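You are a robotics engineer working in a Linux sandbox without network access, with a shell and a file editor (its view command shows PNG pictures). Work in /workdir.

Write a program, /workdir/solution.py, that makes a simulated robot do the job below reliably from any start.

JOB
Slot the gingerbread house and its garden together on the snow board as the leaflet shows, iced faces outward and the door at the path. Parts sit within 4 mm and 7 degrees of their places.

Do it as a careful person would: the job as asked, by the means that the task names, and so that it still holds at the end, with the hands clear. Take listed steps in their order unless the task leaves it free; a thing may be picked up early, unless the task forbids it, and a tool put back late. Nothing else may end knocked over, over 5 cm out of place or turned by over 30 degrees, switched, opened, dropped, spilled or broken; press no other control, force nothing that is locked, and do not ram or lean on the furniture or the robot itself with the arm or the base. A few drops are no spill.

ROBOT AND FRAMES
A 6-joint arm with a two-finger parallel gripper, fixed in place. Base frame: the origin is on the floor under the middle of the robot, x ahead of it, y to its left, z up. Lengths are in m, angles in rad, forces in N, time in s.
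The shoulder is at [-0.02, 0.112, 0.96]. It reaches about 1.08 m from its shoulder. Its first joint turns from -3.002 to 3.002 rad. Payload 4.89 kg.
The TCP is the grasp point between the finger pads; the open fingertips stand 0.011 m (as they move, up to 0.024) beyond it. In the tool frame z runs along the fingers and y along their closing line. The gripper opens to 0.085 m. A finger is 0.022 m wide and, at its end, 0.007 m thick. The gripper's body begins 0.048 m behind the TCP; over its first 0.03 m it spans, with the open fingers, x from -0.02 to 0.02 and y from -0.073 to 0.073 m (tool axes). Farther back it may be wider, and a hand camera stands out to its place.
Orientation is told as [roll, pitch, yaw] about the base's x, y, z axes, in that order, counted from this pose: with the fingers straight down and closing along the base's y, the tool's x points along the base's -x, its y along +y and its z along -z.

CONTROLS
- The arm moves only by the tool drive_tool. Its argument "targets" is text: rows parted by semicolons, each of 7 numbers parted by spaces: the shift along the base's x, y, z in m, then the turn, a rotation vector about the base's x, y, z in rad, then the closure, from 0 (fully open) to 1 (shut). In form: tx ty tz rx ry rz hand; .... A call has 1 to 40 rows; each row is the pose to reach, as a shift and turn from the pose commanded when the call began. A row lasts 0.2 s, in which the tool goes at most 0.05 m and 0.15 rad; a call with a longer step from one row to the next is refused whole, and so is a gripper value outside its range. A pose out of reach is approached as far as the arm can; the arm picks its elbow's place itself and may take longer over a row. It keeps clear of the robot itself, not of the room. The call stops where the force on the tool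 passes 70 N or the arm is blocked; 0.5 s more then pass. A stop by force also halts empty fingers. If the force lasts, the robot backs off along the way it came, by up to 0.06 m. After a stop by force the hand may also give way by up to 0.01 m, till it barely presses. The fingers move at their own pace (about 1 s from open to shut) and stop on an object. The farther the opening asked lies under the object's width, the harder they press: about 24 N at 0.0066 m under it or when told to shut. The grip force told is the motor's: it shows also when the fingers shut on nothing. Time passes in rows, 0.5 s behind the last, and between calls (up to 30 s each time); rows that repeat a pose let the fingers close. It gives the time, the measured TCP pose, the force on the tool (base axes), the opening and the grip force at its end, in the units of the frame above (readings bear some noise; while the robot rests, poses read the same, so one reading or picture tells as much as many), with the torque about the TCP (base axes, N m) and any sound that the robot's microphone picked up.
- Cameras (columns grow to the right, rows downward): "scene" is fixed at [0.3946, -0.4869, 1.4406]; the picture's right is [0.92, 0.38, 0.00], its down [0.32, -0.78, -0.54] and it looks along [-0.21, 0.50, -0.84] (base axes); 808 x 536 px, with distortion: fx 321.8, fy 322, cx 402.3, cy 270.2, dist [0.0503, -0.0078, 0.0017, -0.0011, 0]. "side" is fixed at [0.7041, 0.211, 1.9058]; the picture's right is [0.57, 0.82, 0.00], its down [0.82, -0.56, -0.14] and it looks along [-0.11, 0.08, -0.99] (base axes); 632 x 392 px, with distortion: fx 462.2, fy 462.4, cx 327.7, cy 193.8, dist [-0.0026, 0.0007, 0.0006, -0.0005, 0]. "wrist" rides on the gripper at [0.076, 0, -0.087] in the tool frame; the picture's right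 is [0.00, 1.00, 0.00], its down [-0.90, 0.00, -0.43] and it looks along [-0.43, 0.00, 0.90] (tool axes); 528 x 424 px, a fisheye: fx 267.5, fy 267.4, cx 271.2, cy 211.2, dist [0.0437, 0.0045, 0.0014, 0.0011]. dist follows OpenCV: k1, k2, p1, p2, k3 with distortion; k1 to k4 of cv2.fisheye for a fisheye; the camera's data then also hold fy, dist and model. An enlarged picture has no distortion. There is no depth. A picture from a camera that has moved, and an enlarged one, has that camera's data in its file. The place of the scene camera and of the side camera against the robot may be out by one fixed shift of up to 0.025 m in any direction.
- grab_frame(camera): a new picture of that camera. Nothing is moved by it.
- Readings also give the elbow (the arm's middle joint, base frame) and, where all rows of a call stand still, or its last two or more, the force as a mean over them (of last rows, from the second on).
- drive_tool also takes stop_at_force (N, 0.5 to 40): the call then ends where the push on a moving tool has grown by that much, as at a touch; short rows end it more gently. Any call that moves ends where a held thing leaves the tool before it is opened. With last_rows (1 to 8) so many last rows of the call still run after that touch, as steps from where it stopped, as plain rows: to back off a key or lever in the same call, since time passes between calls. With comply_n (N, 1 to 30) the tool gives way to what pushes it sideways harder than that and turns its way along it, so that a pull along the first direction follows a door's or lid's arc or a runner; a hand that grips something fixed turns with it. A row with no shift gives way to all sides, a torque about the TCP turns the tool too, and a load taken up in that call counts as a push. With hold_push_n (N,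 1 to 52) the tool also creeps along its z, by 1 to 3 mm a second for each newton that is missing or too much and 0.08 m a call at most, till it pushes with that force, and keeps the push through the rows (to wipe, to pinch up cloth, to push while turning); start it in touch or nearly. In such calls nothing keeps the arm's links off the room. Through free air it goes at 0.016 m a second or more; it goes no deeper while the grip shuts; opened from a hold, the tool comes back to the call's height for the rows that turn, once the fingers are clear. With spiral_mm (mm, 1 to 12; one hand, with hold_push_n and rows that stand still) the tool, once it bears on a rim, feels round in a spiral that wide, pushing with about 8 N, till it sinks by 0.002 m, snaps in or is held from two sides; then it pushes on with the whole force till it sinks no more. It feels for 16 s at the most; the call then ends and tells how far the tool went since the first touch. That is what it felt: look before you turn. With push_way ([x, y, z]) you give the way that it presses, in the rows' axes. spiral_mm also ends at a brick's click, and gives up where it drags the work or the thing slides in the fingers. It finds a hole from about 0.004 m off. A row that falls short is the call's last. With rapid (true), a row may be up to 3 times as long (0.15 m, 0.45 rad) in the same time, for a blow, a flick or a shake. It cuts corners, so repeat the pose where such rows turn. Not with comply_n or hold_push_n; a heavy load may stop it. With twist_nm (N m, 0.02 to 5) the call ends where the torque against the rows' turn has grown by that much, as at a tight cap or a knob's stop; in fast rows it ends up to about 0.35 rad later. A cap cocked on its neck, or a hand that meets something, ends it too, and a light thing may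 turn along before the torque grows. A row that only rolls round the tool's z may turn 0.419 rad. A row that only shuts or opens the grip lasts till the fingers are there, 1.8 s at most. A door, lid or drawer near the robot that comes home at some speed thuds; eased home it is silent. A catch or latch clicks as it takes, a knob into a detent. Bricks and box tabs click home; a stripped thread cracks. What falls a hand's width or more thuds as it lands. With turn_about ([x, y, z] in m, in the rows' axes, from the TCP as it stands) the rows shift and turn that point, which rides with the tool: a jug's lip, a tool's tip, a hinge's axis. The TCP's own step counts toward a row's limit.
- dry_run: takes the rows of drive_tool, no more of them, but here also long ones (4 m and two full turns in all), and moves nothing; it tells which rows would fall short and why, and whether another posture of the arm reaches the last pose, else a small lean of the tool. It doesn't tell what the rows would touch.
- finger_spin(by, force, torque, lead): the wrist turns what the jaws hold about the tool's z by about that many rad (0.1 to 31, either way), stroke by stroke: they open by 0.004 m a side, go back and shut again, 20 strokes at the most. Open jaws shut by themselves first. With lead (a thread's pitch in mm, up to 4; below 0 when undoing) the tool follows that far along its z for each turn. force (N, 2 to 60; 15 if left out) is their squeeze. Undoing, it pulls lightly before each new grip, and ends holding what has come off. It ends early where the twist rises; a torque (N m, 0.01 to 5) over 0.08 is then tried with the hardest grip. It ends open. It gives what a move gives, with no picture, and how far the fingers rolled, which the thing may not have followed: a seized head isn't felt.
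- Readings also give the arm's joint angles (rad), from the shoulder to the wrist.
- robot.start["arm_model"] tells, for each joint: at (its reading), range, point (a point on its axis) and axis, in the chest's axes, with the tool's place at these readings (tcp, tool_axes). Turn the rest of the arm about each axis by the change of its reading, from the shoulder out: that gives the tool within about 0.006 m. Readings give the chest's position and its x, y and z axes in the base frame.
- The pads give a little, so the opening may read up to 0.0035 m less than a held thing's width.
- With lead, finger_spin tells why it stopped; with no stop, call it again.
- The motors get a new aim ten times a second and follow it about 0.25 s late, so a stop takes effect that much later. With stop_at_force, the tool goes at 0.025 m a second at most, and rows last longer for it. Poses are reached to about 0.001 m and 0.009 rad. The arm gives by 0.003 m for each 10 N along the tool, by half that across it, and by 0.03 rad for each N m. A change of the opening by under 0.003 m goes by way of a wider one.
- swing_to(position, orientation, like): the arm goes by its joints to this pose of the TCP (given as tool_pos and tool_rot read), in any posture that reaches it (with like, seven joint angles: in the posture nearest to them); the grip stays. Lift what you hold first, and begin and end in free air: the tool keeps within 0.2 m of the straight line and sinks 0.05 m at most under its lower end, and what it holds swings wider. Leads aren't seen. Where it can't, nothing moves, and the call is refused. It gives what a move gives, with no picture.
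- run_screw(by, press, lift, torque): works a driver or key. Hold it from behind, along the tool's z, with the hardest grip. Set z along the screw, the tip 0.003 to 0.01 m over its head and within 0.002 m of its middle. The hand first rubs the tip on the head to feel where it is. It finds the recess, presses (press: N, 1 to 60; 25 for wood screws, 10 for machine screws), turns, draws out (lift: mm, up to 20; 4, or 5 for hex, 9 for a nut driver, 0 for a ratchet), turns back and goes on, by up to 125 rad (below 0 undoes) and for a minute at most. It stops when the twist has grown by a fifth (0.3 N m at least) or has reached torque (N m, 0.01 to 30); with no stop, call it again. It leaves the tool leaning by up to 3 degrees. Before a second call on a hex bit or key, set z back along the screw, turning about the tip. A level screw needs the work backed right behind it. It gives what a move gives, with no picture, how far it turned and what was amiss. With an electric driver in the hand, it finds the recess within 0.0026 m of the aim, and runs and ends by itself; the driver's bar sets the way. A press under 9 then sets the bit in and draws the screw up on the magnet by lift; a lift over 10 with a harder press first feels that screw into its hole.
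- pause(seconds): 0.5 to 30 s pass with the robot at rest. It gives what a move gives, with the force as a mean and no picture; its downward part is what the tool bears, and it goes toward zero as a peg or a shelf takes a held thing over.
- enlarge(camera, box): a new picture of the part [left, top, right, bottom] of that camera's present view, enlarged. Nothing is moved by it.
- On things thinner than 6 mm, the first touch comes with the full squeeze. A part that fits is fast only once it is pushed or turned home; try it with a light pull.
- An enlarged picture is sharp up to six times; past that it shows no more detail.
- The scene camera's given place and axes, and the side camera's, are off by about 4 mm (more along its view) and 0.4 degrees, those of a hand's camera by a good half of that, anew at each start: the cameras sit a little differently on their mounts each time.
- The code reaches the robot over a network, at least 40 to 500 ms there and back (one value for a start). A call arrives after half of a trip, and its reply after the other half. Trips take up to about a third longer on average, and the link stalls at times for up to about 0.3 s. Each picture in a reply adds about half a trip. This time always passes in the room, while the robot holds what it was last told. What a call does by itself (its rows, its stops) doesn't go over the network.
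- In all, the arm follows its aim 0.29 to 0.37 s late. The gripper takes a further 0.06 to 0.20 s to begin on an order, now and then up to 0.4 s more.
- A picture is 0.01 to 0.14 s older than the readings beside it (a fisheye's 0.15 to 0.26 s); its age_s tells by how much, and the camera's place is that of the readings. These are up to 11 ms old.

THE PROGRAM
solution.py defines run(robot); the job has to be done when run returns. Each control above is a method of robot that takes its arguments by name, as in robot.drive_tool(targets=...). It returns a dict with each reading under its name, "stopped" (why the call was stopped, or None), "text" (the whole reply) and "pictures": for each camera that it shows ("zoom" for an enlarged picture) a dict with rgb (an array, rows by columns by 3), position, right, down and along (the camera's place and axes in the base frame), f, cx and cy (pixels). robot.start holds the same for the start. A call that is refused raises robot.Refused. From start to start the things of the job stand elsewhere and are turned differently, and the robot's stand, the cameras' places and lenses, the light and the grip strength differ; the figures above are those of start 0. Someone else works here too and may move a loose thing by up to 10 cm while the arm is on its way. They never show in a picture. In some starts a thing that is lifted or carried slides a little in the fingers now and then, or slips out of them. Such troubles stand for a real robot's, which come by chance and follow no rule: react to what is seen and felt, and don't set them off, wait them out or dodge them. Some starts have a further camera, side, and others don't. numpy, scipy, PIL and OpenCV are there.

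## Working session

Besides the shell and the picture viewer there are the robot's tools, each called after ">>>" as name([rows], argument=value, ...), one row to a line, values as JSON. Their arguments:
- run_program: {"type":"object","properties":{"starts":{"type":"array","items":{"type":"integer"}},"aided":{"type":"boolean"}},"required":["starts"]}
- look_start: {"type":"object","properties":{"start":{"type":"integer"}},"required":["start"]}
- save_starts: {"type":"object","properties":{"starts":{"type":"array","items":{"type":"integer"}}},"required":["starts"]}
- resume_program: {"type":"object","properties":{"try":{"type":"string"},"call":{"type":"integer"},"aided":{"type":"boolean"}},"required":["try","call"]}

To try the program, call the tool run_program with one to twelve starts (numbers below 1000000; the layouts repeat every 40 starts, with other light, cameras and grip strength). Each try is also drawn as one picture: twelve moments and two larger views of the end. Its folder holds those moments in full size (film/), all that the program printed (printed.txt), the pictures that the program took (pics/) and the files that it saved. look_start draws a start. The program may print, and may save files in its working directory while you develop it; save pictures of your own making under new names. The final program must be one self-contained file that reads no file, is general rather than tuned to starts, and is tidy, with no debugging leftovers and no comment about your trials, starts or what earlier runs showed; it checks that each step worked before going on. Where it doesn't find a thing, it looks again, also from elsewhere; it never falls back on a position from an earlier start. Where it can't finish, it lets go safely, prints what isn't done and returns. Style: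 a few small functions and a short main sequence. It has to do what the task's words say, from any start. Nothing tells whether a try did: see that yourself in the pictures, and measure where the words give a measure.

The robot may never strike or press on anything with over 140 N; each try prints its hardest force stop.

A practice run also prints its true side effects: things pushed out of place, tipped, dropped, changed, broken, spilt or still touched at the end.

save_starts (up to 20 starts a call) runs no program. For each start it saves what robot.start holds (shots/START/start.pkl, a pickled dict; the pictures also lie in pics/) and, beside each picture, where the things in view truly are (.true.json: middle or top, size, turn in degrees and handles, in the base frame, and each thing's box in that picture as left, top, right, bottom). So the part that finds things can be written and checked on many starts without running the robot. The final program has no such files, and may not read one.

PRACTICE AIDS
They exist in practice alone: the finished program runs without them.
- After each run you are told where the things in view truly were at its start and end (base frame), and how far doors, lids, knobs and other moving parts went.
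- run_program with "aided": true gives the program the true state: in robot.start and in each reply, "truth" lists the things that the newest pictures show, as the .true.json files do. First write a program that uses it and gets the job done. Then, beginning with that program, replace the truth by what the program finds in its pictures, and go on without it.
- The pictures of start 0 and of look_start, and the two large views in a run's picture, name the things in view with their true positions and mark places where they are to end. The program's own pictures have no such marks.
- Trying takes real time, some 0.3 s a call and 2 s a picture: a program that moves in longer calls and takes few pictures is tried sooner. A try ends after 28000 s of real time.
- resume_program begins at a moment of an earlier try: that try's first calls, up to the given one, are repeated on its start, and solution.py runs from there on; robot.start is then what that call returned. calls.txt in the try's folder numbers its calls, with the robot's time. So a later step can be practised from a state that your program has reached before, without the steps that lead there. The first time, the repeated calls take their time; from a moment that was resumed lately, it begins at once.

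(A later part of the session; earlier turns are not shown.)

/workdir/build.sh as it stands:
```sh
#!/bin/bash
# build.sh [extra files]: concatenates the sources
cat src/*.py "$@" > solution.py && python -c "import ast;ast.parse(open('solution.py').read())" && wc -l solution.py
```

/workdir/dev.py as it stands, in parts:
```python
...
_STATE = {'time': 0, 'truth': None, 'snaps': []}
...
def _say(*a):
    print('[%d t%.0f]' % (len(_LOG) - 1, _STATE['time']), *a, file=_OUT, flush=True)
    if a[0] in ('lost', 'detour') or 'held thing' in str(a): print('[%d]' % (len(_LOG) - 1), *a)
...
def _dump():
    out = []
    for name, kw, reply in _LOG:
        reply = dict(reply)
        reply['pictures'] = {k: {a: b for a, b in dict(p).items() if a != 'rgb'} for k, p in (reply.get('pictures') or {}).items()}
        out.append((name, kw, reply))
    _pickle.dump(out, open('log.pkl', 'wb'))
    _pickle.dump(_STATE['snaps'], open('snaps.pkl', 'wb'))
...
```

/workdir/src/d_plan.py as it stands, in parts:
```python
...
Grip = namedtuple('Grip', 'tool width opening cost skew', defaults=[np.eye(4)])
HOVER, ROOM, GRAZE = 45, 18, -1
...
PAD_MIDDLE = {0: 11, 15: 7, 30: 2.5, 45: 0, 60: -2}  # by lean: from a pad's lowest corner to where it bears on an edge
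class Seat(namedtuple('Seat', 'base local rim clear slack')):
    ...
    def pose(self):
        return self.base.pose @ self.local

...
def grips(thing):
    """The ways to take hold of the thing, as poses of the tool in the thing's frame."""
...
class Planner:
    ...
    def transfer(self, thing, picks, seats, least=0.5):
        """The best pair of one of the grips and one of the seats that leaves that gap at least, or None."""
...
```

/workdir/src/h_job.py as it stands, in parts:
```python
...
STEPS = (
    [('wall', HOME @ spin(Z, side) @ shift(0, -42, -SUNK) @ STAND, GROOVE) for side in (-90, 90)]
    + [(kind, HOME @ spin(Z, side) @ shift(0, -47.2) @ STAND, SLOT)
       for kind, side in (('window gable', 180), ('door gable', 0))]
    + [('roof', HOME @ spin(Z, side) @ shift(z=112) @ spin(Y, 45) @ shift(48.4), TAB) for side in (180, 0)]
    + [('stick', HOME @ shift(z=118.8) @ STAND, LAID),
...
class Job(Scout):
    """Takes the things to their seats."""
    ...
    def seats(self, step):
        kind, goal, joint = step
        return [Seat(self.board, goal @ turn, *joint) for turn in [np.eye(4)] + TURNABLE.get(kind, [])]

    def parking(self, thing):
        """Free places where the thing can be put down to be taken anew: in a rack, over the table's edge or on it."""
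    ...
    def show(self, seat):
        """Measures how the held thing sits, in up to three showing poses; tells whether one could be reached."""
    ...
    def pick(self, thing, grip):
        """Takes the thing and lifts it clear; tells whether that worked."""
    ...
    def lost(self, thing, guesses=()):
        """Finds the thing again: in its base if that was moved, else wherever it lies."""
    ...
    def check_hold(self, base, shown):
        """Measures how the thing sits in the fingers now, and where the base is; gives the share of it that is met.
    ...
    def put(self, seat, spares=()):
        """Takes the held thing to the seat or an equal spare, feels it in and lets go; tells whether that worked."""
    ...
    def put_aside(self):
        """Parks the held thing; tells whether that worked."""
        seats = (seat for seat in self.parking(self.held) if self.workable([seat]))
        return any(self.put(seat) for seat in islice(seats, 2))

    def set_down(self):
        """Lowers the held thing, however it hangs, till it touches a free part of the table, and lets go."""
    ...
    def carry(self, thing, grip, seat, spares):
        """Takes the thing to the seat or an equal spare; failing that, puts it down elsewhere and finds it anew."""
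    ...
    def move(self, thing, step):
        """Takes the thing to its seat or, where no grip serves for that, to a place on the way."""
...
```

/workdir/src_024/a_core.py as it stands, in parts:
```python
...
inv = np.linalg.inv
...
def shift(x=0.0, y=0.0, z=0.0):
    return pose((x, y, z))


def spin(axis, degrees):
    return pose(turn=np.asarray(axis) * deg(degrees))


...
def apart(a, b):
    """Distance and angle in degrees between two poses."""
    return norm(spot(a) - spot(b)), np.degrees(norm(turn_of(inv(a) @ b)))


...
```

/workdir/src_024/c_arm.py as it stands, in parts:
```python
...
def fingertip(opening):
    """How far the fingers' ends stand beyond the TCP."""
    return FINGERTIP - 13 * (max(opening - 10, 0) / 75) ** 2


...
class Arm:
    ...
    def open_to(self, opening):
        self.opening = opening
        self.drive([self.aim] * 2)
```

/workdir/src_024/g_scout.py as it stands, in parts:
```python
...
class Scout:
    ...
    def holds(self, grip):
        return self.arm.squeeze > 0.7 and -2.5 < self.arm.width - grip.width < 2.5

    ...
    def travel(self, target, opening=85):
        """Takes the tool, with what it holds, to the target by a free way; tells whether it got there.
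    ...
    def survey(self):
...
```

>>> run_program(starts=[58,59,60,61,63,64], aided=true)

```text
start 58: the program ran to its end; ended at 1442 s after 604 calls; force stops 0; side effects: none; picture: runs/027_start58/film.png
truly, at the start (base frame, m): gingerbread side wall middle [0.742, 0.493, 0.782], turned -85.0 degrees; gingerbread door gable middle [0.792, 0.497, 0.801], turned -85.0 degrees; gingerbread roof panel middle [0.726, 0.691, 0.752], turned 74.0 degrees; gingerbread fence middle [0.642, 0.485, 0.767], turned -85.0 degrees; forked fir half middle [0.692, 0.489, 0.783], turned -85.0 degrees; red lollipop middle [0.897, 0.493, 0.746], turned -152.0 degrees; gingerbread side wall middle [0.758, 0.009, 0.782], turned -93.0 degrees; gingerbread window gable middle [0.808, 0.006, 0.801], turned -93.0 degrees; gingerbread roof panel middle [0.745, -0.251, 0.752], turned 94.0 degrees; gingerbread fence middle [0.659, 0.015, 0.767], turned -93.0 degrees; pointed fir half middle [0.708, 0.012, 0.785], turned -93.0 degrees; red lollipop middle [0.987, -0.024, 0.746], turned -159.0 degrees; peppermint stick middle [0.567, -0.045, 0.754], turned 6.0 degrees; wooden rest middle [0.567, -0.045, 0.747], turned 5.0 degrees; biscuit rack middle [0.733, 0.01, 0.748], turned -93.0 degrees
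truly, at the end (base frame, m): gingerbread side wall middle [0.774, 0.314, 0.782], turned -180.0 degrees; gingerbread door gable middle [0.726, 0.272, 0.812], turned -90.0 degrees; gingerbread roof panel middle [0.774, 0.316, 0.841], turned 90.0 degrees; gingerbread fence middle [0.658, 0.347, 0.767], turned -90.0 degrees; forked fir half middle [0.73, 0.153, 0.783], turned -90.0 degrees; red lollipop middle [0.656, 0.298, 0.772], turned -153.0 degrees; gingerbread side wall middle [0.774, 0.23, 0.782], turned 0.0 degrees; gingerbread window gable middle [0.821, 0.272, 0.812], turned 90.0 degrees; gingerbread roof panel middle [0.774, 0.228, 0.841], turned -90.0 degrees; gingerbread fence middle [0.658, 0.198, 0.767], turned -90.0 degrees; pointed fir half middle [0.73, 0.153, 0.796], turned -180.0 degrees; red lollipop middle [0.658, 0.246, 0.772], turned 164.0 degrees; peppermint stick middle [0.774, 0.272, 0.874], turned -90.0 degrees; grooved snow board middle [0.74, 0.25, 0.748], turned -90.0 degrees; biscuit rack middle [0.733, 0.01, 0.748], turned -93.0 degrees; wooden rest middle [0.567, -0.045, 0.747], turned 5.0 degrees
drops {'door gable': [0, 0, False, array([-4., -6., 19.])], 'wall': [0, 0, False, array([-6., -7., 22.])], 'window gable': [0, 0, False, array([ 7., -6., -0.])]}
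[40] held thing FORCED DROP wall [736.  487.  873.3]
[60] lost found wall [735.6 487.7 792.9] yaw -85.5 z-axis [-1.   -0.08  0.  ] y-axis [-0.  0.  1.] belief-true [-0.4 -0.3 -0.1] tilt 0 cpu 11
[138] held thing FORCED DROP window gable [816.1  -0.8 880.7]
[171] held thing FORCED DROP door gable [788.9 492.3 899.8]
[193] lost found door gable [849.9 498.5 760.4] yaw -85.3 z-axis [-0.02  0.    1.  ] y-axis [1.   0.08 0.02] belief-true [-0.1  0.5 -0.6] tilt 89 cpu 12
[193] detour door gable [849.9 498.5 760.4] yaw -85.3: lean 16>15 cpu 3.7
[306] lost found roof [ 799.8 -185.1  743.8] yaw 92.0 z-axis [0. 0. 1.] y-axis [-1.   -0.03  0.  ] belief-true [-0.2 -0.1  0.3] tilt 0 cpu 19

start 59: the program ran to its end; ended at 1276 s after 623 calls; force stops 0; side effects: none; picture: runs/027_start59/film.png
truly, at the start (base frame, m): gingerbread side wall middle [0.65, 0.443, 0.782], turned -90.0 degrees; gingerbread door gable middle [0.7, 0.443, 0.801], turned -90.0 degrees; gingerbread roof panel middle [0.705, 0.662, 0.752], turned 164.0 degrees; gingerbread fence middle [0.55, 0.443, 0.767], turned -90.0 degrees; forked fir half middle [0.6, 0.443, 0.783], turned -90.0 degrees; red lollipop middle [0.488, 0.529, 0.746], turned -116.0 degrees; gingerbread side wall middle [0.672, -0.039, 0.782], turned -89.0 degrees; gingerbread window gable middle [0.722, -0.038, 0.801], turned -89.0 degrees; gingerbread roof panel middle [0.714, -0.285, 0.752], turned -113.0 degrees; gingerbread fence middle [0.572, -0.041, 0.767], turned -89.0 degrees; pointed fir half middle [0.622, -0.04, 0.785], turned -89.0 degrees; red lollipop middle [0.478, 0.016, 0.746], turned 164.0 degrees; peppermint stick middle [0.543, -0.194, 0.754], turned -7.0 degrees; biscuit rack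 middle [0.625, 0.443, 0.748], turned -90.0 degrees
truly, at the end (base frame, m): gingerbread side wall middle [0.673, 0.264, 0.782], turned -180.0 degrees; gingerbread door gable middle [0.627, 0.221, 0.812], turned -90.0 degrees; gingerbread roof panel middle [0.673, 0.265, 0.841], turned 90.0 degrees; gingerbread fence middle [0.558, 0.296, 0.767], turned 90.0 degrees; forked fir half middle [0.63, 0.103, 0.783], turned -90.0 degrees; red lollipop middle [0.559, 0.247, 0.772], turned -163.0 degrees; gingerbread side wall middle [0.674, 0.18, 0.782], turned 0.0 degrees; gingerbread window gable middle [0.721, 0.221, 0.812], turned 90.0 degrees; gingerbread roof panel middle [0.674, 0.178, 0.841], turned -90.0 degrees; gingerbread fence middle [0.558, 0.146, 0.767], turned -90.0 degrees; pointed fir half middle [0.63, 0.103, 0.796], turned 0.0 degrees; red lollipop middle [0.558, 0.196, 0.772], turned -61.0 degrees; peppermint stick middle [0.673, 0.221, 0.874], turned 90.0 degrees; grooved snow board middle [0.64, 0.2, 0.748], turned -90.0 degrees; biscuit rack middle [0.647, -0.04, 0.748], turned -89.0 degrees; biscuit rack middle [0.625, 0.443, 0.748], turned -90.0 degrees
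drops {'forked fir': [0, 0, False, array([9., 3., 8.])], 'fence': [0, 0.33, False, None], 'lollipop': [0, 1.05, False, None]}
[264] held thing FORCED DROP forked fir [608.9 444.6 849.3]
[284] lost found forked fir [608.4 444.3 794.5] yaw 89.8 z-axis [ 1. -0. -0.] y-axis [0. 0. 1.] belief-true [-0.6 -0.7  0.5] tilt 0 cpu 9
[365] held thing FORCED DROP lollipop [468.9 201.3 823.9]
[384] lost found lollipop [513.1  34.  749.7] yaw -49.9 z-axis [ 0.64 -0.76  0.15] y-axis [ 0.76  0.64 -0.  ] belief-true [-0.7  0.   0.9] tilt 81 cpu 38
[439] lost found lollipop [523.  -38.3 749.5] yaw -18.4 z-axis [ 0.94 -0.31  0.16] y-axis [0.31 0.95 0.  ] belief-true [-0.3 -0.5  0.6] tilt 81 cpu 19
[481] held thing FORCED DROP fence [551.6 402.  864.9]
[501] lost found fence [504.8 427.4 753. ] yaw -44.4 z-axis [-0.26 -0.    0.96] y-axis [0.66 0.73 0.18] belief-true [-0.2 -0.6 -0. ] tilt 80 cpu 9
[522] lost found fence [467.2 474.1 743.4] yaw -55.6 z-axis [0.01 0.01 1.  ] y-axis [ 0.82  0.57 -0.01] belief-true [0.2 0.1 0.4] tilt 90 cpu 8

start 60: the program ran to its end; ended at 1512 s after 653 calls; force stops 0; side effects: none; picture: runs/027_start60/film.png
truly, at the start (base frame, m): gingerbread side wall middle [0.747, 0.462, 0.782], turned -94.0 degrees; gingerbread door gable middle [0.796, 0.458, 0.801], turned -94.0 degrees; gingerbread roof panel middle [0.8, 0.648, 0.752], turned -79.0 degrees; gingerbread fence middle [0.647, 0.47, 0.767], turned -94.0 degrees; forked fir half middle [0.697, 0.466, 0.783], turned -94.0 degrees; red lollipop middle [0.872, 0.489, 0.746], turned 14.0 degrees; gingerbread side wall middle [0.793, -0.042, 0.782], turned -93.0 degrees; gingerbread window gable middle [0.843, -0.045, 0.801], turned -93.0 degrees; gingerbread roof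 panel middle [0.886, -0.275, 0.752], turned 18.0 degrees; gingerbread fence middle [0.693, -0.036, 0.767], turned -93.0 degrees; pointed fir half middle [0.743, -0.039, 0.785], turned -93.0 degrees; red lollipop middle [0.659, -0.18, 0.746], turned 125.0 degrees; peppermint stick middle [0.747, -0.254, 0.754], turned -7.0 degrees
truly, at the end (base frame, m): gingerbread side wall middle [0.825, 0.264, 0.782], turned 180.0 degrees; gingerbread door gable middle [0.778, 0.223, 0.812], turned -91.0 degrees; gingerbread roof panel middle [0.826, 0.266, 0.841], turned 89.0 degrees; gingerbread fence middle [0.708, 0.296, 0.767], turned -90.0 degrees; forked fir half middle [0.78, 0.104, 0.783], turned -90.0 degrees; red lollipop middle [0.71, 0.248, 0.772], turned 13.0 degrees; gingerbread side wall middle [0.825, 0.18, 0.782], turned 0.0 degrees; gingerbread window gable middle [0.872, 0.222, 0.812], turned 89.0 degrees; gingerbread roof panel middle [0.824, 0.178, 0.841], turned -91.0 degrees; gingerbread fence middle [0.708, 0.147, 0.767], turned -90.0 degrees; pointed fir half middle [0.78, 0.104, 0.796], turned 180.0 degrees; red lollipop middle [0.707, 0.195, 0.772], turned 124.0 degrees; peppermint stick middle [0.825, 0.222, 0.874], turned 89.0 degrees; grooved snow board middle [0.79, 0.2, 0.748], turned -90.0 degrees; biscuit rack middle [0.768, -0.04, 0.748], turned -93.0 degrees; biscuit rack middle [0.721, 0.464, 0.748], turned -94.0 degrees
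drops {'wall': [0, 0, False, array([ 5., -8.,  0.])], 'lollipop': [0, 0.16, False, None], 'window gable': [0, 0.43, False, None]}
[40] held thing FORCED DROP wall [751.2 454.  850.8]
[77] drive_tool STOPPED row 22: the held thing left the tool; the command ['heard: thud'] [0.5, 0.2, -0.1]
[98] lost found wall [824.2 182.1 793.2] yaw 135.0 z-axis [0.71 0.71 0.  ] y-axis [-0. -0.  1.] belief-true [0.2 0.1 0.2] tilt 0 cpu 11
[158] held thing FORCED DROP window gable [845.3  32.7 918.8]
[182] lost found window gable [844.4  37.8 812.2] yaw -79.9 z-axis [-0.98 -0.18 -0.  ] y-axis [-0. -0.  1.] belief-true [ 0.4 -0.2  0.2] tilt 0 cpu 11
[250] detour roof [800.1 648.5 743.2] yaw -79.1: lean 22>22 cpu 2.5
[442] held thing FORCED DROP lollipop [848.9 436.2 807.5]
[462] lost found lollipop [840.8 454.9 749.5] yaw -69.0 z-axis [ 0.35 -0.92  0.16] y-axis [ 0.93  0.36 -0.  ] belief-true [ 0.3 -0.   0.4] tilt 81 cpu 22
[539] straighten held thing True
[557] straighten held thing True

start 61: the program ran to its end; ended at 1484 s after 686 calls; force stops 0; side effects: none; picture: runs/027_start61/film.png
truly, at the start (base frame, m): gingerbread side wall middle [0.7, 0.543, 0.782], turned -90.0 degrees; gingerbread door gable middle [0.75, 0.543, 0.801], turned -90.0 degrees; gingerbread roof panel middle [0.867, 0.607, 0.752], turned -130.0 degrees; gingerbread fence middle [0.6, 0.543, 0.767], turned -90.0 degrees; forked fir half middle [0.65, 0.543, 0.783], turned -90.0 degrees; red lollipop middle [0.516, 0.286, 0.746], turned -106.0 degrees; gingerbread side wall middle [0.76, 0.04, 0.782], turned -99.0 degrees; gingerbread window gable middle [0.81, 0.033, 0.801], turned -99.0 degrees; gingerbread roof panel middle [0.774, -0.13, 0.752], turned -106.0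 degrees; gingerbread fence middle [0.661, 0.055, 0.767], turned -99.0 degrees; pointed fir half middle [0.711, 0.048, 0.785], turned -99.0 degrees; red lollipop middle [0.592, 0.063, 0.746], turned 174.0 degrees; peppermint stick middle [0.547, -0.081, 0.754], turned -7.0 degrees
truly, at the end (base frame, m): gingerbread side wall middle [0.723, 0.364, 0.782], turned 180.0 degrees; gingerbread door gable middle [0.677, 0.323, 0.812], turned -90.0 degrees; gingerbread roof panel middle [0.724, 0.366, 0.841], turned 90.0 degrees; gingerbread fence middle [0.608, 0.398, 0.767], turned -90.0 degrees; forked fir half middle [0.68, 0.203, 0.783], turned 90.0 degrees; red lollipop middle [0.609, 0.35, 0.772], turned 165.0 degrees; gingerbread side wall middle [0.723, 0.28, 0.782], turned 0.0 degrees; gingerbread window gable middle [0.771, 0.322, 0.812], turned 90.0 degrees; gingerbread roof panel middle [0.724, 0.279, 0.841], turned -90.0 degrees; gingerbread fence middle [0.608, 0.248, 0.767], turned -90.0 degrees; pointed fir half middle [0.681, 0.203, 0.796], turned 0.0 degrees; red lollipop middle [0.608, 0.298, 0.772], turned 166.0 degrees; peppermint stick middle [0.723, 0.322, 0.874], turned -90.0 degrees; grooved snow board middle [0.69, 0.3, 0.748], turned -90.0 degrees; biscuit rack middle [0.736, 0.044, 0.748], turned -99.0 degrees; biscuit rack middle [0.675, 0.543, 0.748], turned -90.0 degrees
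drops {'roof': [0, 0, False, array([-5., -6.,  3.])], 'pointed fir': [0, 0.83, False, None], 'forked fir': [0, 0, False, array([-4.,  4.,  2.])]}
[151] detour roof [867.8 607.5 743.1] yaw -129.8: lean 30>30 cpu 2.4
[160] held thing FORCED DROP roof [859.4 598.1 802.1]
[183] lost found roof [864.8 602.4 743.4] yaw -130.6 z-axis [0.01 0.01 1.  ] y-axis [ 0.76 -0.65  0.  ] belief-true [-0.2  0.5 -0.1] tilt 0 cpu 20
[183] detour roof [864.8 602.4 743.4] yaw -130.6: lean 29>30 cpu 2.6
[305] held thing FORCED DROP forked fir [646.4 547.6 844.3]
[326] lost found forked fir [686.5 547.1 758.7] yaw -91.1 z-axis [0.03 0.   1.  ] y-axis [ 1.   -0.02 -0.03] belief-true [ 0.5  0.1 -0.3] tilt 90 cpu 9
[326] detour forked fir [686.5 547.1 758.7] yaw -91.1: lean 28>30 cpu 0.3
[335] drive_tool STOPPED row 4: the held thing left the tool; the commande [] [-0.1, -0.7, 0.9]
[356] lost found forked fir [708.  538.1 758.9] yaw 114.0 z-axis [-0.01 -0.   -1.  ] y-axis [ 0.91  0.41 -0.01] belief-true [-0.   0.1 -0.1] tilt 90 cpu 9
[356] detour forked fir [708.  538.1 758.9] yaw 114.0: lean 29>30 cpu 0.3
[387] drive_tool STOPPED row 4: the held thing left the tool; the commande [] [0.1, -0.6, 0.8]
[406] lost found forked fir [524.1 359.2 743.5] yaw -57.8 z-axis [ 0.02 -0.   -1.  ] y-axis [-0.85 -0.53 -0.01] belief-true [0.1 0.2 0.5] tilt 90 cpu 9
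[452] held thing FORCED DROP pointed fir [687.9 164.8 931.2]
[471] lost found pointed fir [695.2 122.8 759.4] yaw -173.4 z-axis [-0.01  0.    1.  ] y-axis [ 0.11 -0.99  0.  ] belief-true [ 0.2 -0.2  0.4] tilt 90 cpu 10
[545] straighten held thing True
[565] straighten held thing True

start 63: the program ran to its end; ended at 1255 s after 622 calls; force stops 0; side effects: none; picture: runs/027_start63/film.png
truly, at the start (base frame, m): gingerbread side wall middle [0.7, 0.393, 0.782], turned -90.0 degrees; gingerbread door gable middle [0.75, 0.393, 0.801], turned -90.0 degrees; gingerbread roof panel middle [0.855, 0.588, 0.752], turned -47.0 degrees; gingerbread fence middle [0.6, 0.393, 0.767], turned -90.0 degrees; forked fir half middle [0.65, 0.393, 0.783], turned -90.0 degrees; red lollipop middle [0.531, 0.215, 0.746], turned 175.0 degrees; gingerbread side wall middle [0.777, -0.098, 0.782], turned -90.0 degrees; gingerbread window gable middle [0.827, -0.098, 0.801], turned -90.0 degrees; gingerbread roof panel middle [0.807, -0.272, 0.752], turned 44.0 degrees; gingerbread fence middle [0.677, -0.097, 0.767], turned -90.0 degrees; pointed fir half middle [0.727, -0.097, 0.785], turned -90.0 degrees; red lollipop middle [0.678, -0.37, 0.746], turned -109.0 degrees; peppermint stick middle [0.574, -0.267, 0.754], turned -2.0 degrees; biscuit rack middle [0.675, 0.393, 0.748], turned -90.0 degrees
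truly, at the end (base frame, m): gingerbread side wall middle [0.724, 0.214, 0.782], turned 180.0 degrees; gingerbread door gable middle [0.676, 0.172, 0.812], turned -90.0 degrees; gingerbread roof panel middle [0.724, 0.216, 0.841], turned 90.0 degrees; gingerbread fence middle [0.608, 0.246, 0.767], turned -90.0 degrees; forked fir half middle [0.68, 0.054, 0.783], turned -90.0 degrees; red lollipop middle [0.608, 0.199, 0.773], turned 166.0 degrees; gingerbread side wall middle [0.724, 0.13, 0.782], turned 0.0 degrees; gingerbread window gable middle [0.77, 0.172, 0.812], turned 90.0 degrees; gingerbread roof panel middle [0.723, 0.128, 0.841], turned -90.0 degrees; gingerbread fence middle [0.608, 0.097, 0.767], turned -90.0 degrees; pointed fir half middle [0.679, 0.054, 0.796], turned 0.0 degrees; red lollipop middle [0.608, 0.146, 0.772], turned 166.0 degrees; peppermint stick middle [0.724, 0.172, 0.874], turned 90.0 degrees; grooved snow board middle [0.69, 0.15, 0.748], turned -90.0 degrees; biscuit rack middle [0.753, -0.097, 0.748], turned -90.0 degrees; biscuit rack middle [0.675, 0.393, 0.748], turned -90.0 degrees
drops {'forked fir': [0, 0.38, False, None], 'stick': [0, 0, False, array([6., 6., 8.])], 'pointed fir': [0, 0, False, array([-1.,  5., 20.])]}
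[224] held thing FORCED DROP stick [ 580.3 -260.8  809.4]
[243] lost found stick [ 555.4 -267.9  752.4] yaw -63.0 z-axis [ 0.45 -0.89  0.11] y-axis [-0.05  0.1   0.99] belief-true [0.4 0.1 0.4] tilt 84 cpu 13
[285] held thing FORCED DROP forked fir [657.2 307.3 993.8]
[305] lost found forked fir [657.7 308.6 795.1] yaw -122.6 z-axis [-0.84  0.54 -0.  ] y-axis [-0. -0.  1.] belief-true [ 0.7 -0.4  1.1] tilt 0 cpu 10
[348] held thing FORCED DROP pointed fir [727.6 -92.2 850.3]
[371] lost found pointed fir [728.  -99.2 790.7] yaw 90.1 z-axis [ 1.  0. -0.] y-axis [ 0.   -0.19  0.98] belief-true [ 0.  -0.2  0.7] tilt 11 cpu 9
[434] detour lollipop [ 660.9 -364.8  746.3] yaw 159.8: NONE cpu 0.0
[434] detour lollipop [ 660.9 -364.8  746.3] yaw 159.8: lean 0>1 cpu 1.5
[496] straighten held thing False

start 64: the program ran to its end; ended at 1566 s after 752 calls; force stops 0; side effects: none; picture: runs/027_start64/film.png
truly, at the start (base frame, m): gingerbread side wall middle [0.789, 0.573, 0.782], turned -96.0 degrees; gingerbread door gable middle [0.839, 0.567, 0.801], turned -96.0 degrees; gingerbread roof panel middle [0.748, 0.798, 0.752], turned 28.0 degrees; gingerbread fence middle [0.689, 0.583, 0.767], turned -96.0 degrees; forked fir half middle [0.739, 0.578, 0.783], turned -96.0 degrees; red lollipop middle [0.617, 0.529, 0.746], turned -133.0 degrees; gingerbread side wall middle [0.72, 0.065, 0.782], turned -87.0 degrees; gingerbread window gable middle [0.769, 0.068, 0.801], turned -87.0 degrees; gingerbread roof panel middle [0.761, -0.146, 0.752], turned -139.0 degrees; gingerbread fence middle [0.62, 0.059, 0.767], turned -87.0 degrees; pointed fir half middle [0.67, 0.062, 0.785], turned -87.0 degrees; red lollipop middle [0.563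, 0.316, 0.746], turned 169.0 degrees; peppermint stick middle [0.631, -0.1, 0.754], turned 11.0 degrees; grooved snow board middle [0.74, 0.3, 0.748], turned -90.0 degrees
truly, at the end (base frame, m): gingerbread side wall middle [0.774, 0.364, 0.782], turned 180.0 degrees; gingerbread door gable middle [0.728, 0.322, 0.812], turned -90.0 degrees; gingerbread roof panel middle [0.774, 0.366, 0.841], turned 90.0 degrees; gingerbread fence middle [0.658, 0.397, 0.767], turned -90.0 degrees; forked fir half middle [0.73, 0.203, 0.783], turned -90.0 degrees; red lollipop middle [0.657, 0.349, 0.773], turned 165.0 degrees; gingerbread side wall middle [0.775, 0.28, 0.782], turned 0.0 degrees; gingerbread window gable middle [0.821, 0.322, 0.812], turned 90.0 degrees; gingerbread roof panel middle [0.774, 0.278, 0.841], turned -90.0 degrees; gingerbread fence middle [0.658, 0.247, 0.767], turned -90.0 degrees; pointed fir half middle [0.731, 0.203, 0.796], turned 0.0 degrees; red lollipop middle [0.658, 0.297, 0.773], turned 164.0 degrees; peppermint stick middle [0.774, 0.322, 0.874], turned 90.0 degrees; grooved snow board middle [0.74, 0.3, 0.748], turned -90.0 degrees; biscuit rack middle [0.695, 0.064, 0.748], turned -87.0 degrees; wooden rest middle [0.631, -0.1, 0.747], turned 11.0 degrees
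 202.1 760.2] yaw 108.4 z-axis [ 0.  0. -1.] y-axis [0.95 0.32 0.  ] belief-true [-0.2  0.1  1.2] tilt 90 cpu 10
[323] drag held thing True moved [-28. -10.   0.]
[323] detour forked fir [724.8 202.1 760.2] yaw 108.4: lean 60>60 cpu 0.2
[333] drive_tool STOPPED row 3: the held thing left the tool; the commande [] [-0.1, 0.0, 0.8]
[352] lost found forked fir [730.2 201.8 760.1] yaw -79.8 z-axis [-0. -0.  1.] y-axis [0.98 0.18 0.  ] belief-true [ 0.2 -0.2  1.1] tilt 90 cpu 10
[352] detour forked fir [730.2 201.8 760.1] yaw -79.8: NONE cpu 0.0
[352] detour forked fir [730.2 201.8 760.1] yaw -79.8: NONE cpu 0.0
[375] lost found forked fir [722.5 192.4 760. ] yaw 92.8 z-axis [-0.01 -0.01 -1.  ] y-axis [ 1.    0.05 -0.01] belief-true [0.5 0.4 1. ] tilt 90 cpu 10
[375] drag held thing True moved [-8. -9. -0.]
[375] detour forked fir [722.5 192.4 760. ] yaw 92.8: lean 60>60 cpu 0.2
[385] drive_tool STOPPED row 3: the held thing left the tool; the commande [] [-0.3, 0.2, 0.1]
[404] lost found forked fir [723.9 192.7 760.1] yaw -77.9 z-axis [-0. -0.  1.] y-axis [0.98 0.21 0.  ] belief-true [ 0.9 -0.3  1.1] tilt 90 cpu 10
[404] detour forked fir [723.9 192.7 760.1] yaw -77.9: lean 45>45 cpu 0.2
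[413] drive_tool STOPPED row 4: the held thing left the tool; the commande [] [-1.1, -0.4, -0.1]
[432] lost found forked fir [737.4 193.9 760.4] yaw 107.5 z-axis [ 0.  0. -1.] y-axis [0.95 0.3  0.  ] belief-true [ 0.4 -0.1  1.4] tilt 90 cpu 10
[432] detour forked fir [737.4 193.9 760.4] yaw 107.5: lean 30>30 cpu 0.2
[440] drive_tool STOPPED row 21: the held thing left the tool; the command [] [0.7, 0.1, -0.9]
[457] lost found forked fir [678.2 245.8 760.2] yaw 17.6 z-axis [ 0.01 -0.    1.  ] y-axis [-0.3   0.95  0.  ] belief-true [ 0.2 -0.2  1.2] tilt 90 cpu 10
[457] detour forked fir [678.2 245.8 760.2] yaw 17.6: NONE cpu 0.0
[457] detour forked fir [678.2 245.8 760.2] yaw 17.6: NONE cpu 0.0
[479] lost found forked fir [663.2 241.1 760. ] yaw -164.4 z-axis [-0.01  0.   -1.  ] y-axis [-0.27  0.96  0.  ] belief-true [0.2 0.1 1. ] tilt 90 cpu 10
[479] drag held thing True moved [-15.  -5.  -0.]
[479] detour forked fir [663.2 241.1 760. ] yaw -164.4: NONE cpu 0.0
[479] detour forked fir [663.2 241.1 760. ] yaw -164.4: lean 45>45 cpu 0.2
[547] held thing FORCED DROP pointed fir [697.5 127.  893. ]
[569] lost found pointed fir [697.6 127.  796.3] yaw 133.6 z-axis [0.72 0.69 0.01] y-axis [-0.01 -0.01  1.  ] belief-true [ 0.6 -0.   0.3] tilt 0 cpu 10
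[636] straighten held thing True
```

```bash
cd /workdir; grep -h "fir\|close_on\|left the\|check_place" runs/027_start64/trace.txt | sed -n '/FORCED DROP forked/,/DONE forked/p' | grep -v "confirm\|NONE\|lost\|drag\|follow" | sed 's/  */ /g' | cut -c1-130; echo;  grep -h "fir\|close_on\|left the\|check_place\|check_hold" runs/027_start61/trace.txt | sed -n '/FORCED DROP forked/,/DONE pointed/p' | grep -v "confirm\|NONE\|lost\|drag\|follow" | sed 's/  */ /g' | cut -c1-130 | head -30
```

```text
[279 t547] held thing FORCED DROP forked fir [729.4 237.9 991.9]
[323 t656] direct forked fir [571.8 380.2 743.1] yaw 90.0: lean 30>60 cpu 0.1
[323 t656] detour forked fir [724.8 202.1 760.2] yaw 108.4: lean 60>60 cpu 0.2
[327 t666] check_place True moved [0.14 0.62 0.2 ] [-0.01 -0. -0.04] belief-true [0.4 0.5 1. ] tilt 90
[331 t672] close_on True width 37.9 squeeze 8.8 force [-0.2 -0.4 0.1]
[333 t677] drive_tool STOPPED row 3: the held thing left the tool; the commande [] [-0.1, 0.0, 0.8]
[375 t783] direct forked fir [571.8 380.2 743.1] yaw 90.0: lean 30>60 cpu 0.1
[375 t783] detour forked fir [722.5 192.4 760. ] yaw 92.8: lean 60>60 cpu 0.2
[378 t790] check_place True moved [ 0.24 1.48 -0.01] [-0.04 0.03 0.27] belief-true [1.9 0.5 1. ] tilt 90
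[383 t798] close_on True width 37.8 squeeze 7.4 force [0.5 0.4 0.8]
[385 t802] drive_tool STOPPED row 3: the held thing left the tool; the commande [] [-0.3, 0.2, 0.1]
[404 t846] direct forked fir [571.8 380.2 743.1] yaw -90.0: lean 30>60 cpu 0.1
[404 t846] detour forked fir [723.9 192.7 760.1] yaw -77.9: lean 45>45 cpu 0.2
[408 t854] check_place True moved [-0.16 -0.05 -0.28] [ 0.01 -0.01 0.04] belief-true [ 0.8 -0.1 0.9] tilt 90
[411 t860] close_on True width 38.0 squeeze 7.7 force [0.2 0.8 0.8]
[413 t864] drive_tool STOPPED row 4: the held thing left the tool; the commande [] [-1.1, -0.4, -0.1]
[432 t908] direct forked fir [571.8 380.2 743.1] yaw 90.0: lean 30>60 cpu 0.1
[432 t908] detour forked fir [737.4 193.9 760.4] yaw 107.5: lean 30>30 cpu 0.2
[435 t913] check_place True moved [-0.27 -0. 0.1 ] [-0.01 0. -0.09] belief-true [ 0.4 -0.3 1.3] tilt 90
[438 t919] close_on True width 38.0 squeeze 7.9 force [0.1 0.8 0.3]
[440 t927] drive_tool STOPPED row 21: the held thing left the tool; the command [] [0.7, 0.1, -0.9]
[479 t1025] direct forked fir [739.3 577.9 783.3] yaw 84.0: lean 0>0 cpu 0.2
[479 t1025] detour forked fir [663.2 241.1 760. ] yaw -164.4: lean 45>45 cpu 0.2
[482 t1033] check_place True moved [0.19 0.34 0.01] [ 0. -0. -0.15] belief-true [-0.2 0.4 1. ] tilt 90
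[490 t1044] close_on True width 38.1 squeeze 10.9 force [-0.7 -0.7 0.5]
[506 t1072] direct forked fir [740.1 577.7 783.3] yaw 83.9: lean 0>0 cpu 0.2
[508 t1074] check_place True moved [ 0.42 0.01 -0.28] [ 0.23 0.03 -0.01] belief-true [0. 0.1 0.3] tilt 0
[511 t1079] close_on True width 37.4 squeeze 7.2 force [ 0.1 0.1 -0.7]
[537 t1125] do DONE forked fir cpu 99

[305 t648] held thing FORCED DROP forked fir [646.4 547.6 844.3]
[326 t704] direct forked fir [514.5 340. 743. ] yaw 90.0: lean 60>30 cpu 0.1
[326 t704] detour forked fir [686.5 547.1 758.7] yaw -91.1: lean 28>30 cpu 0.3
[329 t710] check_place True moved [-0.01 -0.1 -0.03] [ 0. 0.03 -0.6 ] belief-true [ 0.4 -0.3 -0.3] tilt 90
[333 t717] close_on True width 37.9 squeeze 9.3 force [0.1 1.1 3.3]
[335 t722] drive_tool STOPPED row 4: the held thing left the tool; the commande [] [-0.1, -0.7, 0.9]
[356 t782] direct forked fir [514.5 340. 743. ] yaw -90.0: lean 60>30 cpu 0.1
[356 t782] detour forked fir [708. 538.1 758.9] yaw 114.0: lean 29>30 cpu 0.3
[359 t790] check_place True moved [0.68 0.65 0.02] [-0.02 0. 0.22] belief-true [ 0.4 0.8 -0.1] tilt 90
[364 t798] close_on True width 38.3 squeeze 11.2 force [-0.1 0.6 0.2]
[368 t807] check_hold met 0.88 moved [ 0.18 -0.01 0.32] [-0.64 0.31 0.03] w 38.3 sq 10.4 belief-true [-0.4 -0.1 -0.6] tilt 119
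[371 t814] check_hold met 0.85 moved [ 0.02 -0.32 -0.1 ] [ 0.04 0.1 -0.06] w 38.3 sq 10.5 belief-true [-0.1 -0.3 -0.4] tilt 90
[377 t822] check_hold met 0.70 moved [ 0.05 -0.13 -0.09] [0.11 0.07 0.04] w 38.3 sq 10.3 belief-true [ 0.1 -0.4 -0.7] tilt 90
[379 t827] direct forked fir [514.6 340. 743. ] yaw -90.0: lean 60>30 cpu 0.2
[381 t833] check_place True moved [-0.5 -0.94 -0.02] [ 0.01 0. -0.14] belief-true [ 0.5 -0.6 0.1] tilt 90
[386 t841] close_on True width 38.1 squeeze 11.0 force [ 0. -0.8 0.7]
[387 t843] drive_tool STOPPED row 4: the held thing left the tool; the commande [] [0.1, -0.6, 0.8]
[406 t893] direct forked fir [524.1 359.2 743.5] yaw -57.8: lean 46>45 cpu 0.1
[409 t899] check_place True moved [-0.05 0.08 0.1 ] [-0.01 -0.01 0.04] belief-true [-0. 0.2 0.4] tilt 90
[412 t904] close_on True width 38.0 squeeze 9.5 force [ 0.1 -0.2 0.7]
[417 t916] check_hold met 0.40 moved [-0.76 5.26 13.7 ] [-17.68 -0.46 -0.61] w 38.0 sq 9.8 belief-true [ 0.1 -3.5 6.5] tilt 18
[420 t920] check_hold met 0.33 moved [-1.48 -0.47 0.57] [-0.2 -2.23 -1.04] w 38.0 sq 9.4 belief-true [-1.6 -3.1 5.1] tilt 18
[423 t927] check_hold met 0.59 moved [ 3.27 -2.19 9.47] [-7.82 3.57 2.29] w 38.0 sq 9.5 belief-true [ 0.1 -0.2 0.5] tilt 18
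[426 t933] check_hold met 0.62 moved [-0.76 -0.7 1.04] [-0.79 -0.39 -0.57] w 38.0 sq 9.6 belief-true [ 0.3 -0.3 0.6] tilt 2
[435 t946] check_hold met 0.86 moved [ 0.01 0.09 -0.39] [ 0.12 -0.36 0.1 ] w 38.0 sq 10.0 belief-true [-0.2 0.4 0.5] tilt 0
[443 t962] do DONE forked fir cpu 43
[443 t962] direct pointed fir [710.6 47.4 784.8] yaw -98.5: lean 0>0 cpu 0.2
[447 t972] check_place True moved [-0.44 -0. -0.11] [0.08 0.01 0.08] belief-true [-0.2 -0.1 -0.2] tilt 0
[450 t978] close_on True width 37.5 squeeze 9.6 force [0.1 0.5 3. ]
[452 t983] held thing FORCED DROP pointed fir [687.9 164.8 931.2]
```

```bash
cd /workdir; cat > probe5.py <<'E'

def _run(robot):
    job = Job(robot); job.survey(); P = job.planner
    chance = np.random.default_rng(int(robot.start['pictures']['wrist']['rgb'].sum()))
    res = open('res.txt', 'w')
    for kind, tiers in (('forked fir', [(58, 38), (37, 49.6)]), ('pointed fir', [(47, 38), (26, 49.6)])):
        thing = [t for t in job.things if t.kind == kind][0]
        picks = P.picks(thing, grips(thing))
        for flat in job.parking(thing):
            plan = flat.base is job.table and P.transfer(thing, picks, [flat])
            if plan: break
        job.carry(thing, *plan, [])
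        for n in range(9):
            tier, lean, depth, under = int(chance.random() < 0.65), chance.choice([30, 45, 60]), chance.choice([2.3, 3.3]), chance.choice([3.5, 4.3])
            y, width = tiers[tier]
            G = []
            for face, sense, flip in product((0, 180), (1, -1), (0, 180)):
                corner = shift(0, y) @ spin(Z, 90) @ spin(Y, face) @ shift(sense * PAD_MIDDLE[lean], 0, -2.3)
                G.append(Grip(corner @ spin(Y, 180 + sense * lean) @ shift(11 * sense, 0, -fingertip(width)) @ spin(Z, flip), width, width + 10, 0))
            plan = P.transfer(thing, P.picks(thing, G, -1), job.seats(STEPS[7]))
            if not plan: continue
            grip, seat = plan
            grip = grip._replace(tool=inv(thing.pose) @ shift(z=2.3 - depth) @ thing.pose @ grip.tool)
            def close_on(thing, grip):
                job.arm.open_to(grip.width - under); return job.holds(grip)
            job.close_on = close_on
            tag = '%s tier %d lean %d depth %.1f under %.1f' % (kind[:4], tier, lean, depth, under); stage = 'lift'
            try:
                if not job.pick(thing, grip):
                    print(tag, 'nopick', file=res, flush=True); continue
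                tag += ' sq %.0f' % job.arm.squeeze; stage = 'carry'
                job.show(seat); job.travel(pose(seat.lift) @ seat.pose @ inv(job.hold)); job.check_hold(job.board, False)
                d = inv(job.first_hold) @ job.hold
                print(tag, 'ok %.1f %.1f' % apart(job.first_hold, job.hold), file=res, flush=True); stage = 'back'
                if not job.put(flat) and not job.put_aside():
                    job.set_down(); job.arm.move(job.arm.aim @ shift(z=-HOVER), step=10); job.lost(thing)
            except Dropped:
                print(tag, 'DROP', stage, file=res, flush=True)
                job.held = None; job.arm.move(job.arm.aim @ shift(z=-HOVER), step=10); job.lost(thing)
def _say(*a): print('[%d t%.0f]' % (len(_LOG) - 1, _STATE['time']), *a, file=_OUT, flush=True)
_FORCE = []
E
./build.sh dev.py probe5.py
```

```text
1974 solution.py
```

>>> run_program(starts=[0,1,4,6], aided=true)

```text
start 0: the program ran to its end; ended at 848 s after 401 calls; force stops 0; side effects: none; picture: runs/028_start0/film.png
truly, at the start (base frame, m): gingerbread side wall middle [0.69, 0.536, 0.782], turned -90.0 degrees; gingerbread door gable middle [0.74, 0.537, 0.801], turned -90.0 degrees; gingerbread roof panel middle [0.587, 0.762, 0.752], turned 35.0 degrees; gingerbread fence middle [0.59, 0.536, 0.767], turned -90.0 degrees; forked fir half middle [0.64, 0.536, 0.783], turned -90.0 degrees; red lollipop middle [0.504, 0.516, 0.746], turned 148.0 degrees; gingerbread side wall middle [0.679, 0.067, 0.782], turned -86.0 degrees; gingerbread window gable middle [0.729, 0.07, 0.801], turned -86.0 degrees; gingerbread roof panel middle [0.678, -0.165, 0.752], turned 33.0 degrees; gingerbread fence middle [0.58,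 0.06, 0.767], turned -86.0 degrees; pointed fir half middle [0.63, 0.063, 0.785], turned -86.0 degrees; red lollipop middle [0.652, -0.027, 0.746], turned -152.0 degrees; peppermint stick middle [0.559, -0.127, 0.754], turned -13.0 degrees; grooved snow board middle [0.64, 0.3, 0.748], turned -90.0 degrees; biscuit rack middle [0.665, 0.536, 0.748], turned -90.0 degrees
truly, at the end (base frame, m): gingerbread side wall middle [0.69, 0.536, 0.782], turned -90.0 degrees; gingerbread door gable middle [0.74, 0.537, 0.801], turned -90.0 degrees; gingerbread roof panel middle [0.587, 0.762, 0.752], turned 35.0 degrees; gingerbread fence middle [0.59, 0.536, 0.767], turned -90.0 degrees; forked fir half middle [0.454, 0.311, 0.743], turned -165.0 degrees; red lollipop middle [0.504, 0.516, 0.746], turned 148.0 degrees; gingerbread side wall middle [0.679, 0.067, 0.782], turned -86.0 degrees; gingerbread window gable middle [0.729, 0.07, 0.801], turned -86.0 degrees; gingerbread roof panel middle [0.678, -0.165, 0.752], turned 33.0 degrees; gingerbread fence middle [0.58, 0.06, 0.767], turned -86.0 degrees; pointed fir half middle [0.472, 0.222, 0.743], turned 129.0 degrees; red lollipop middle [0.652, -0.027, 0.746], turned -152.0 degrees; peppermint stick middle [0.559, -0.127, 0.754], turned -13.0 degrees; grooved snow board middle [0.64, 0.3, 0.748], turned -90.0 degrees; biscuit rack middle [0.654, 0.065, 0.748], turned -86.0 degrees; biscuit rack middle [0.665, 0.536, 0.748], turned -90.0 degrees

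start 1: the program ran to its end; ended at 898 s after 477 calls; force stops 0; side effects: none; picture: runs/028_start1/film.png
truly, at the start (base frame, m): gingerbread side wall middle [0.763, 0.533, 0.782], turned -94.0 degrees; gingerbread door gable middle [0.813, 0.53, 0.801], turned -94.0 degrees; gingerbread roof panel middle [0.706, 0.734, 0.752], turned -20.0 degrees; gingerbread fence middle [0.664, 0.54, 0.767], turned -94.0 degrees; forked fir half middle [0.714, 0.537, 0.783], turned -94.0 degrees; red lollipop middle [0.626, 0.578, 0.746], turned 33.0 degrees; gingerbread side wall middle [0.655, 0.063, 0.782], turned -86.0 degrees; gingerbread window gable middle [0.705, 0.067, 0.801], turned -86.0 degrees; gingerbread roof panel middle [0.788, -0.132, 0.752], turned -77.0 degrees; gingerbread fence middle [0.555, 0.056, 0.767], turned -86.0 degrees; pointed fir half middle [0.605, 0.06, 0.785], turned -86.0 degrees; red lollipop middle [0.672, -0.079, 0.746], turned -156.0 degrees; peppermint stick middle [0.531, -0.099, 0.754], turned -12.0 degrees
truly, at the end (base frame, m): gingerbread side wall middle [0.763, 0.533, 0.782], turned -94.0 degrees; gingerbread door gable middle [0.813, 0.53, 0.801], turned -94.0 degrees; gingerbread roof panel middle [0.706, 0.734, 0.752], turned -20.0 degrees; gingerbread fence middle [0.664, 0.54, 0.767], turned -94.0 degrees; forked fir half middle [0.714, 0.536, 0.783], turned -94.0 degrees; red lollipop middle [0.626, 0.578, 0.746], turned 33.0 degrees; gingerbread side wall middle [0.655, 0.063, 0.782], turned -86.0 degrees; gingerbread window gable middle [0.705, 0.067, 0.801], turned -86.0 degrees; gingerbread roof panel middle [0.788, -0.132, 0.752], turned -77.0 degrees; gingerbread fence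 middle [0.555, 0.056, 0.767], turned -86.0 degrees; pointed fir half middle [0.518, 0.296, 0.743], turned 180.0 degrees; red lollipop middle [0.672, -0.079, 0.746], turned -156.0 degrees; peppermint stick middle [0.531, -0.099, 0.754], turned -12.0 degrees; grooved snow board middle [0.69, 0.3, 0.748], turned -90.0 degrees; biscuit rack middle [0.63, 0.062, 0.748], turned -86.0 degrees; biscuit rack middle [0.739, 0.535, 0.748], turned -94.0 degrees

start 4: the program ran to its end; ended at 997 s after 472 calls; force stops 0; side effects: none; picture: runs/028_start4/film.png
truly, at the start (base frame, m): gingerbread side wall middle [0.733, 0.587, 0.782], turned -85.0 degrees; gingerbread door gable middle [0.783, 0.591, 0.801], turned -85.0 degrees; gingerbread roof panel middle [0.741, 0.798, 0.752], turned 123.0 degrees; gingerbread fence middle [0.634, 0.578, 0.767], turned -85.0 degrees; forked fir half middle [0.683, 0.583, 0.783], turned -85.0 degrees; red lollipop middle [0.888, 0.597, 0.746], turned -113.0 degrees; gingerbread side wall middle [0.685, 0.112, 0.782], turned -92.0 degrees; gingerbread window gable middle [0.735, 0.11, 0.801], turned -92.0 degrees; gingerbread roof panel middle [0.958, -0.049, 0.752], turned 141.0 degrees; gingerbread fence middle [0.585, 0.115, 0.767], turned -92.0 degrees; pointed fir half middle [0.635, 0.113, 0.785], turned -92.0 degrees; red lollipop middle [0.575, 0.443, 0.746], turned 167.0 degrees; peppermint stick middle [0.655, -0.042, 0.754], turned 32.0 degrees; wooden rest middle [0.655, -0.042, 0.747], turned 32.0 degrees; biscuit rack middle [0.66, 0.112, 0.748], turned -92.0 degrees
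truly, at the end (base frame, m): gingerbread side wall middle [0.733, 0.587, 0.782], turned -85.0 degrees; gingerbread door gable middle [0.783, 0.591, 0.801], turned -85.0 degrees; gingerbread roof panel middle [0.741, 0.798, 0.752], turned 123.0 degrees; gingerbread fence middle [0.634, 0.578, 0.767], turned -85.0 degrees; forked fir half middle [0.683, 0.584, 0.783], turned -85.0 degrees; red lollipop middle [0.888, 0.597, 0.746], turned -113.0 degrees; gingerbread side wall middle [0.685, 0.112, 0.782], turned -92.0 degrees; gingerbread window gable middle [0.735, 0.11, 0.801], turned -92.0 degrees; gingerbread roof panel middle [0.958, -0.049, 0.752], turned 141.0 degrees; gingerbread fence middle [0.585, 0.115, 0.767], turned -92.0 degrees; pointed fir half middle [0.568, 0.346, 0.743], turned 180.0 degrees; red lollipop middle [0.575, 0.443, 0.746], turned 167.0 degrees; peppermint stick middle [0.655, -0.042, 0.754], turned 32.0 degrees; grooved snow board middle [0.74, 0.35, 0.748], turned -90.0 degrees; biscuit rack middle [0.66, 0.112, 0.748], turned -92.0 degrees; biscuit rack middle [0.708, 0.585, 0.748], turned -85.0 degrees

start 6: the program ran to its end; ended at 882 s after 414 calls; force stops 0; side effects: none; picture: runs/028_start6/film.png
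truly, at the start (base frame, m): gingerbread side wall middle [0.71, 0.437, 0.782], turned -87.0 degrees; gingerbread door gable middle [0.76, 0.44, 0.801], turned -87.0 degrees; gingerbread roof panel middle [0.645, 0.63, 0.752], turned -27.0 degrees; gingerbread fence middle [0.611, 0.432, 0.767], turned -87.0 degrees; forked fir half middle [0.66, 0.435, 0.783], turned -87.0 degrees; red lollipop middle [0.55, 0.346, 0.746], turned -20.0 degrees; gingerbread side wall middle [0.653, -0.031, 0.782], turned -91.0 degrees; gingerbread window gable middle [0.703, -0.032, 0.801], turned -91.0 degrees; gingerbread roof panel middle [0.845, -0.187, 0.752], turned 127.0 degrees; gingerbread fence middle [0.553, -0.029, 0.767], turned -91.0 degrees; pointed fir half middle [0.603, -0.03, 0.785], turned -91.0 degrees; red lollipop middle [0.823, -0.039, 0.746], turned -145.0 degrees; peppermint stick middle [0.563, -0.223, 0.754], turned -31.0 degrees; biscuit rack middle [0.628, -0.03, 0.748], turned -91.0 degrees; wooden rest middle [0.563, -0.223, 0.747], turned -31.0 degrees; grooved snow board middle [0.69, 0.2, 0.748], turned -90.0 degrees
truly, at the end (base frame, m): gingerbread side wall middle [0.71, 0.437, 0.782], turned -87.0 degrees; gingerbread door gable middle [0.76, 0.44, 0.801], turned -87.0 degrees; gingerbread roof panel middle [0.645, 0.63, 0.752], turned -27.0 degrees; gingerbread fence middle [0.611, 0.432, 0.767], turned -87.0 degrees; forked fir half middle [0.66, 0.434, 0.783], turned -87.0 degrees; red lollipop middle [0.55, 0.346, 0.746], turned -20.0 degrees; gingerbread side wall middle [0.653, -0.031, 0.782], turned -91.0 degrees; gingerbread window gable middle [0.703, -0.032, 0.801], turned -91.0 degrees; gingerbread roof panel middle [0.845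, -0.187, 0.752], turned 127.0 degrees; gingerbread fence middle [0.553, -0.029, 0.767], turned -91.0 degrees; pointed fir half middle [0.838, 0.194, 0.743], turned -172.0 degrees; red lollipop middle [0.823, -0.039, 0.746], turned -145.0 degrees; peppermint stick middle [0.563, -0.223, 0.754], turned -31.0 degrees; leaflet middle [0.993, 0.155, 0.873], turned -100.0 degrees; grooved snow board middle [0.69, 0.2, 0.748], turned -90.0 degrees; biscuit rack middle [0.628, -0.03, 0.748], turned -91.0 degrees
```

```bash
cd /workdir; cat runs/028_start*/res.txt | sed 's/tier //; s/lean //; s/depth //; s/under //' | sort | awk '{k=$1" "$2" "$3" "$4; r=($8=="ok")? "ok("$10")":$8 $9; if($6=="nopick") r="nopick"; a[k]=a[k]" q"$7":"r} END{for(k in a) print k":"a[k]}' | sort; grep -c crash runs/028_start*/trace.txt; grep -h "put False\|set_down\|NO WAY" runs/028_start*/trace.txt | wc -l
```

```text
fork 0 30 2.3: q:nopick q:nopick q:nopick q11:DROPback q11:ok(13.1)
fork 0 30 3.3: q:nopick
fork 0 45 2.3: q:nopick q:nopick q:nopick
fork 0 45 3.3: q:nopick q12:ok(24.0) q9:DROPcarry q:nopick
fork 0 60 2.3: q:nopick
fork 0 60 3.3: q:nopick
fork 1 30 2.3: q:nopick q:nopick q12:ok(0.2) q:nopick q:nopick q:nopick
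fork 1 30 3.3: q:nopick q9:ok(0.4) q9:ok(0.1) q9:ok(0.1)
fork 1 45 2.3: q:nopick q:nopick q9:DROPback q9:ok(0.3)
fork 1 45 3.3: q:nopick q12:ok(0.1) q:nopick q:nopick
fork 1 60 2.3: q:nopick q15:DROPcarry
fork 1 60 3.3: q:nopick q6:ok(0.3)
poin 0 30 2.3: q11:ok(0.5) q6:DROPback q6:ok(18.6) q:nopick
poin 0 45 2.3: q10:ok(0.5)
poin 0 45 3.3: q11:ok(0.4) q11:ok(0.4) q14:ok(0.7) q14:ok(0.5)
poin 0 60 2.3: q9:DROPcarry
poin 0 60 3.3: q7:ok(0.7) q9:ok(1.2)
poin 1 30 2.3: q12:ok(0.3)
poin 1 45 2.3: q12:ok(0.3) q14:ok(0.4)
poin 1 45 3.3: q14:ok(0.3)
poin 1 60 2.3: q19:ok(0.4)
poin 1 60 3.3: q12:ok(0.2) q12:ok(0.5) q8:ok(0.2)
runs/028_start0/trace.txt:0
runs/028_start1/trace.txt:0
runs/028_start4/trace.txt:0
runs/028_start6/trace.txt:0
4
```

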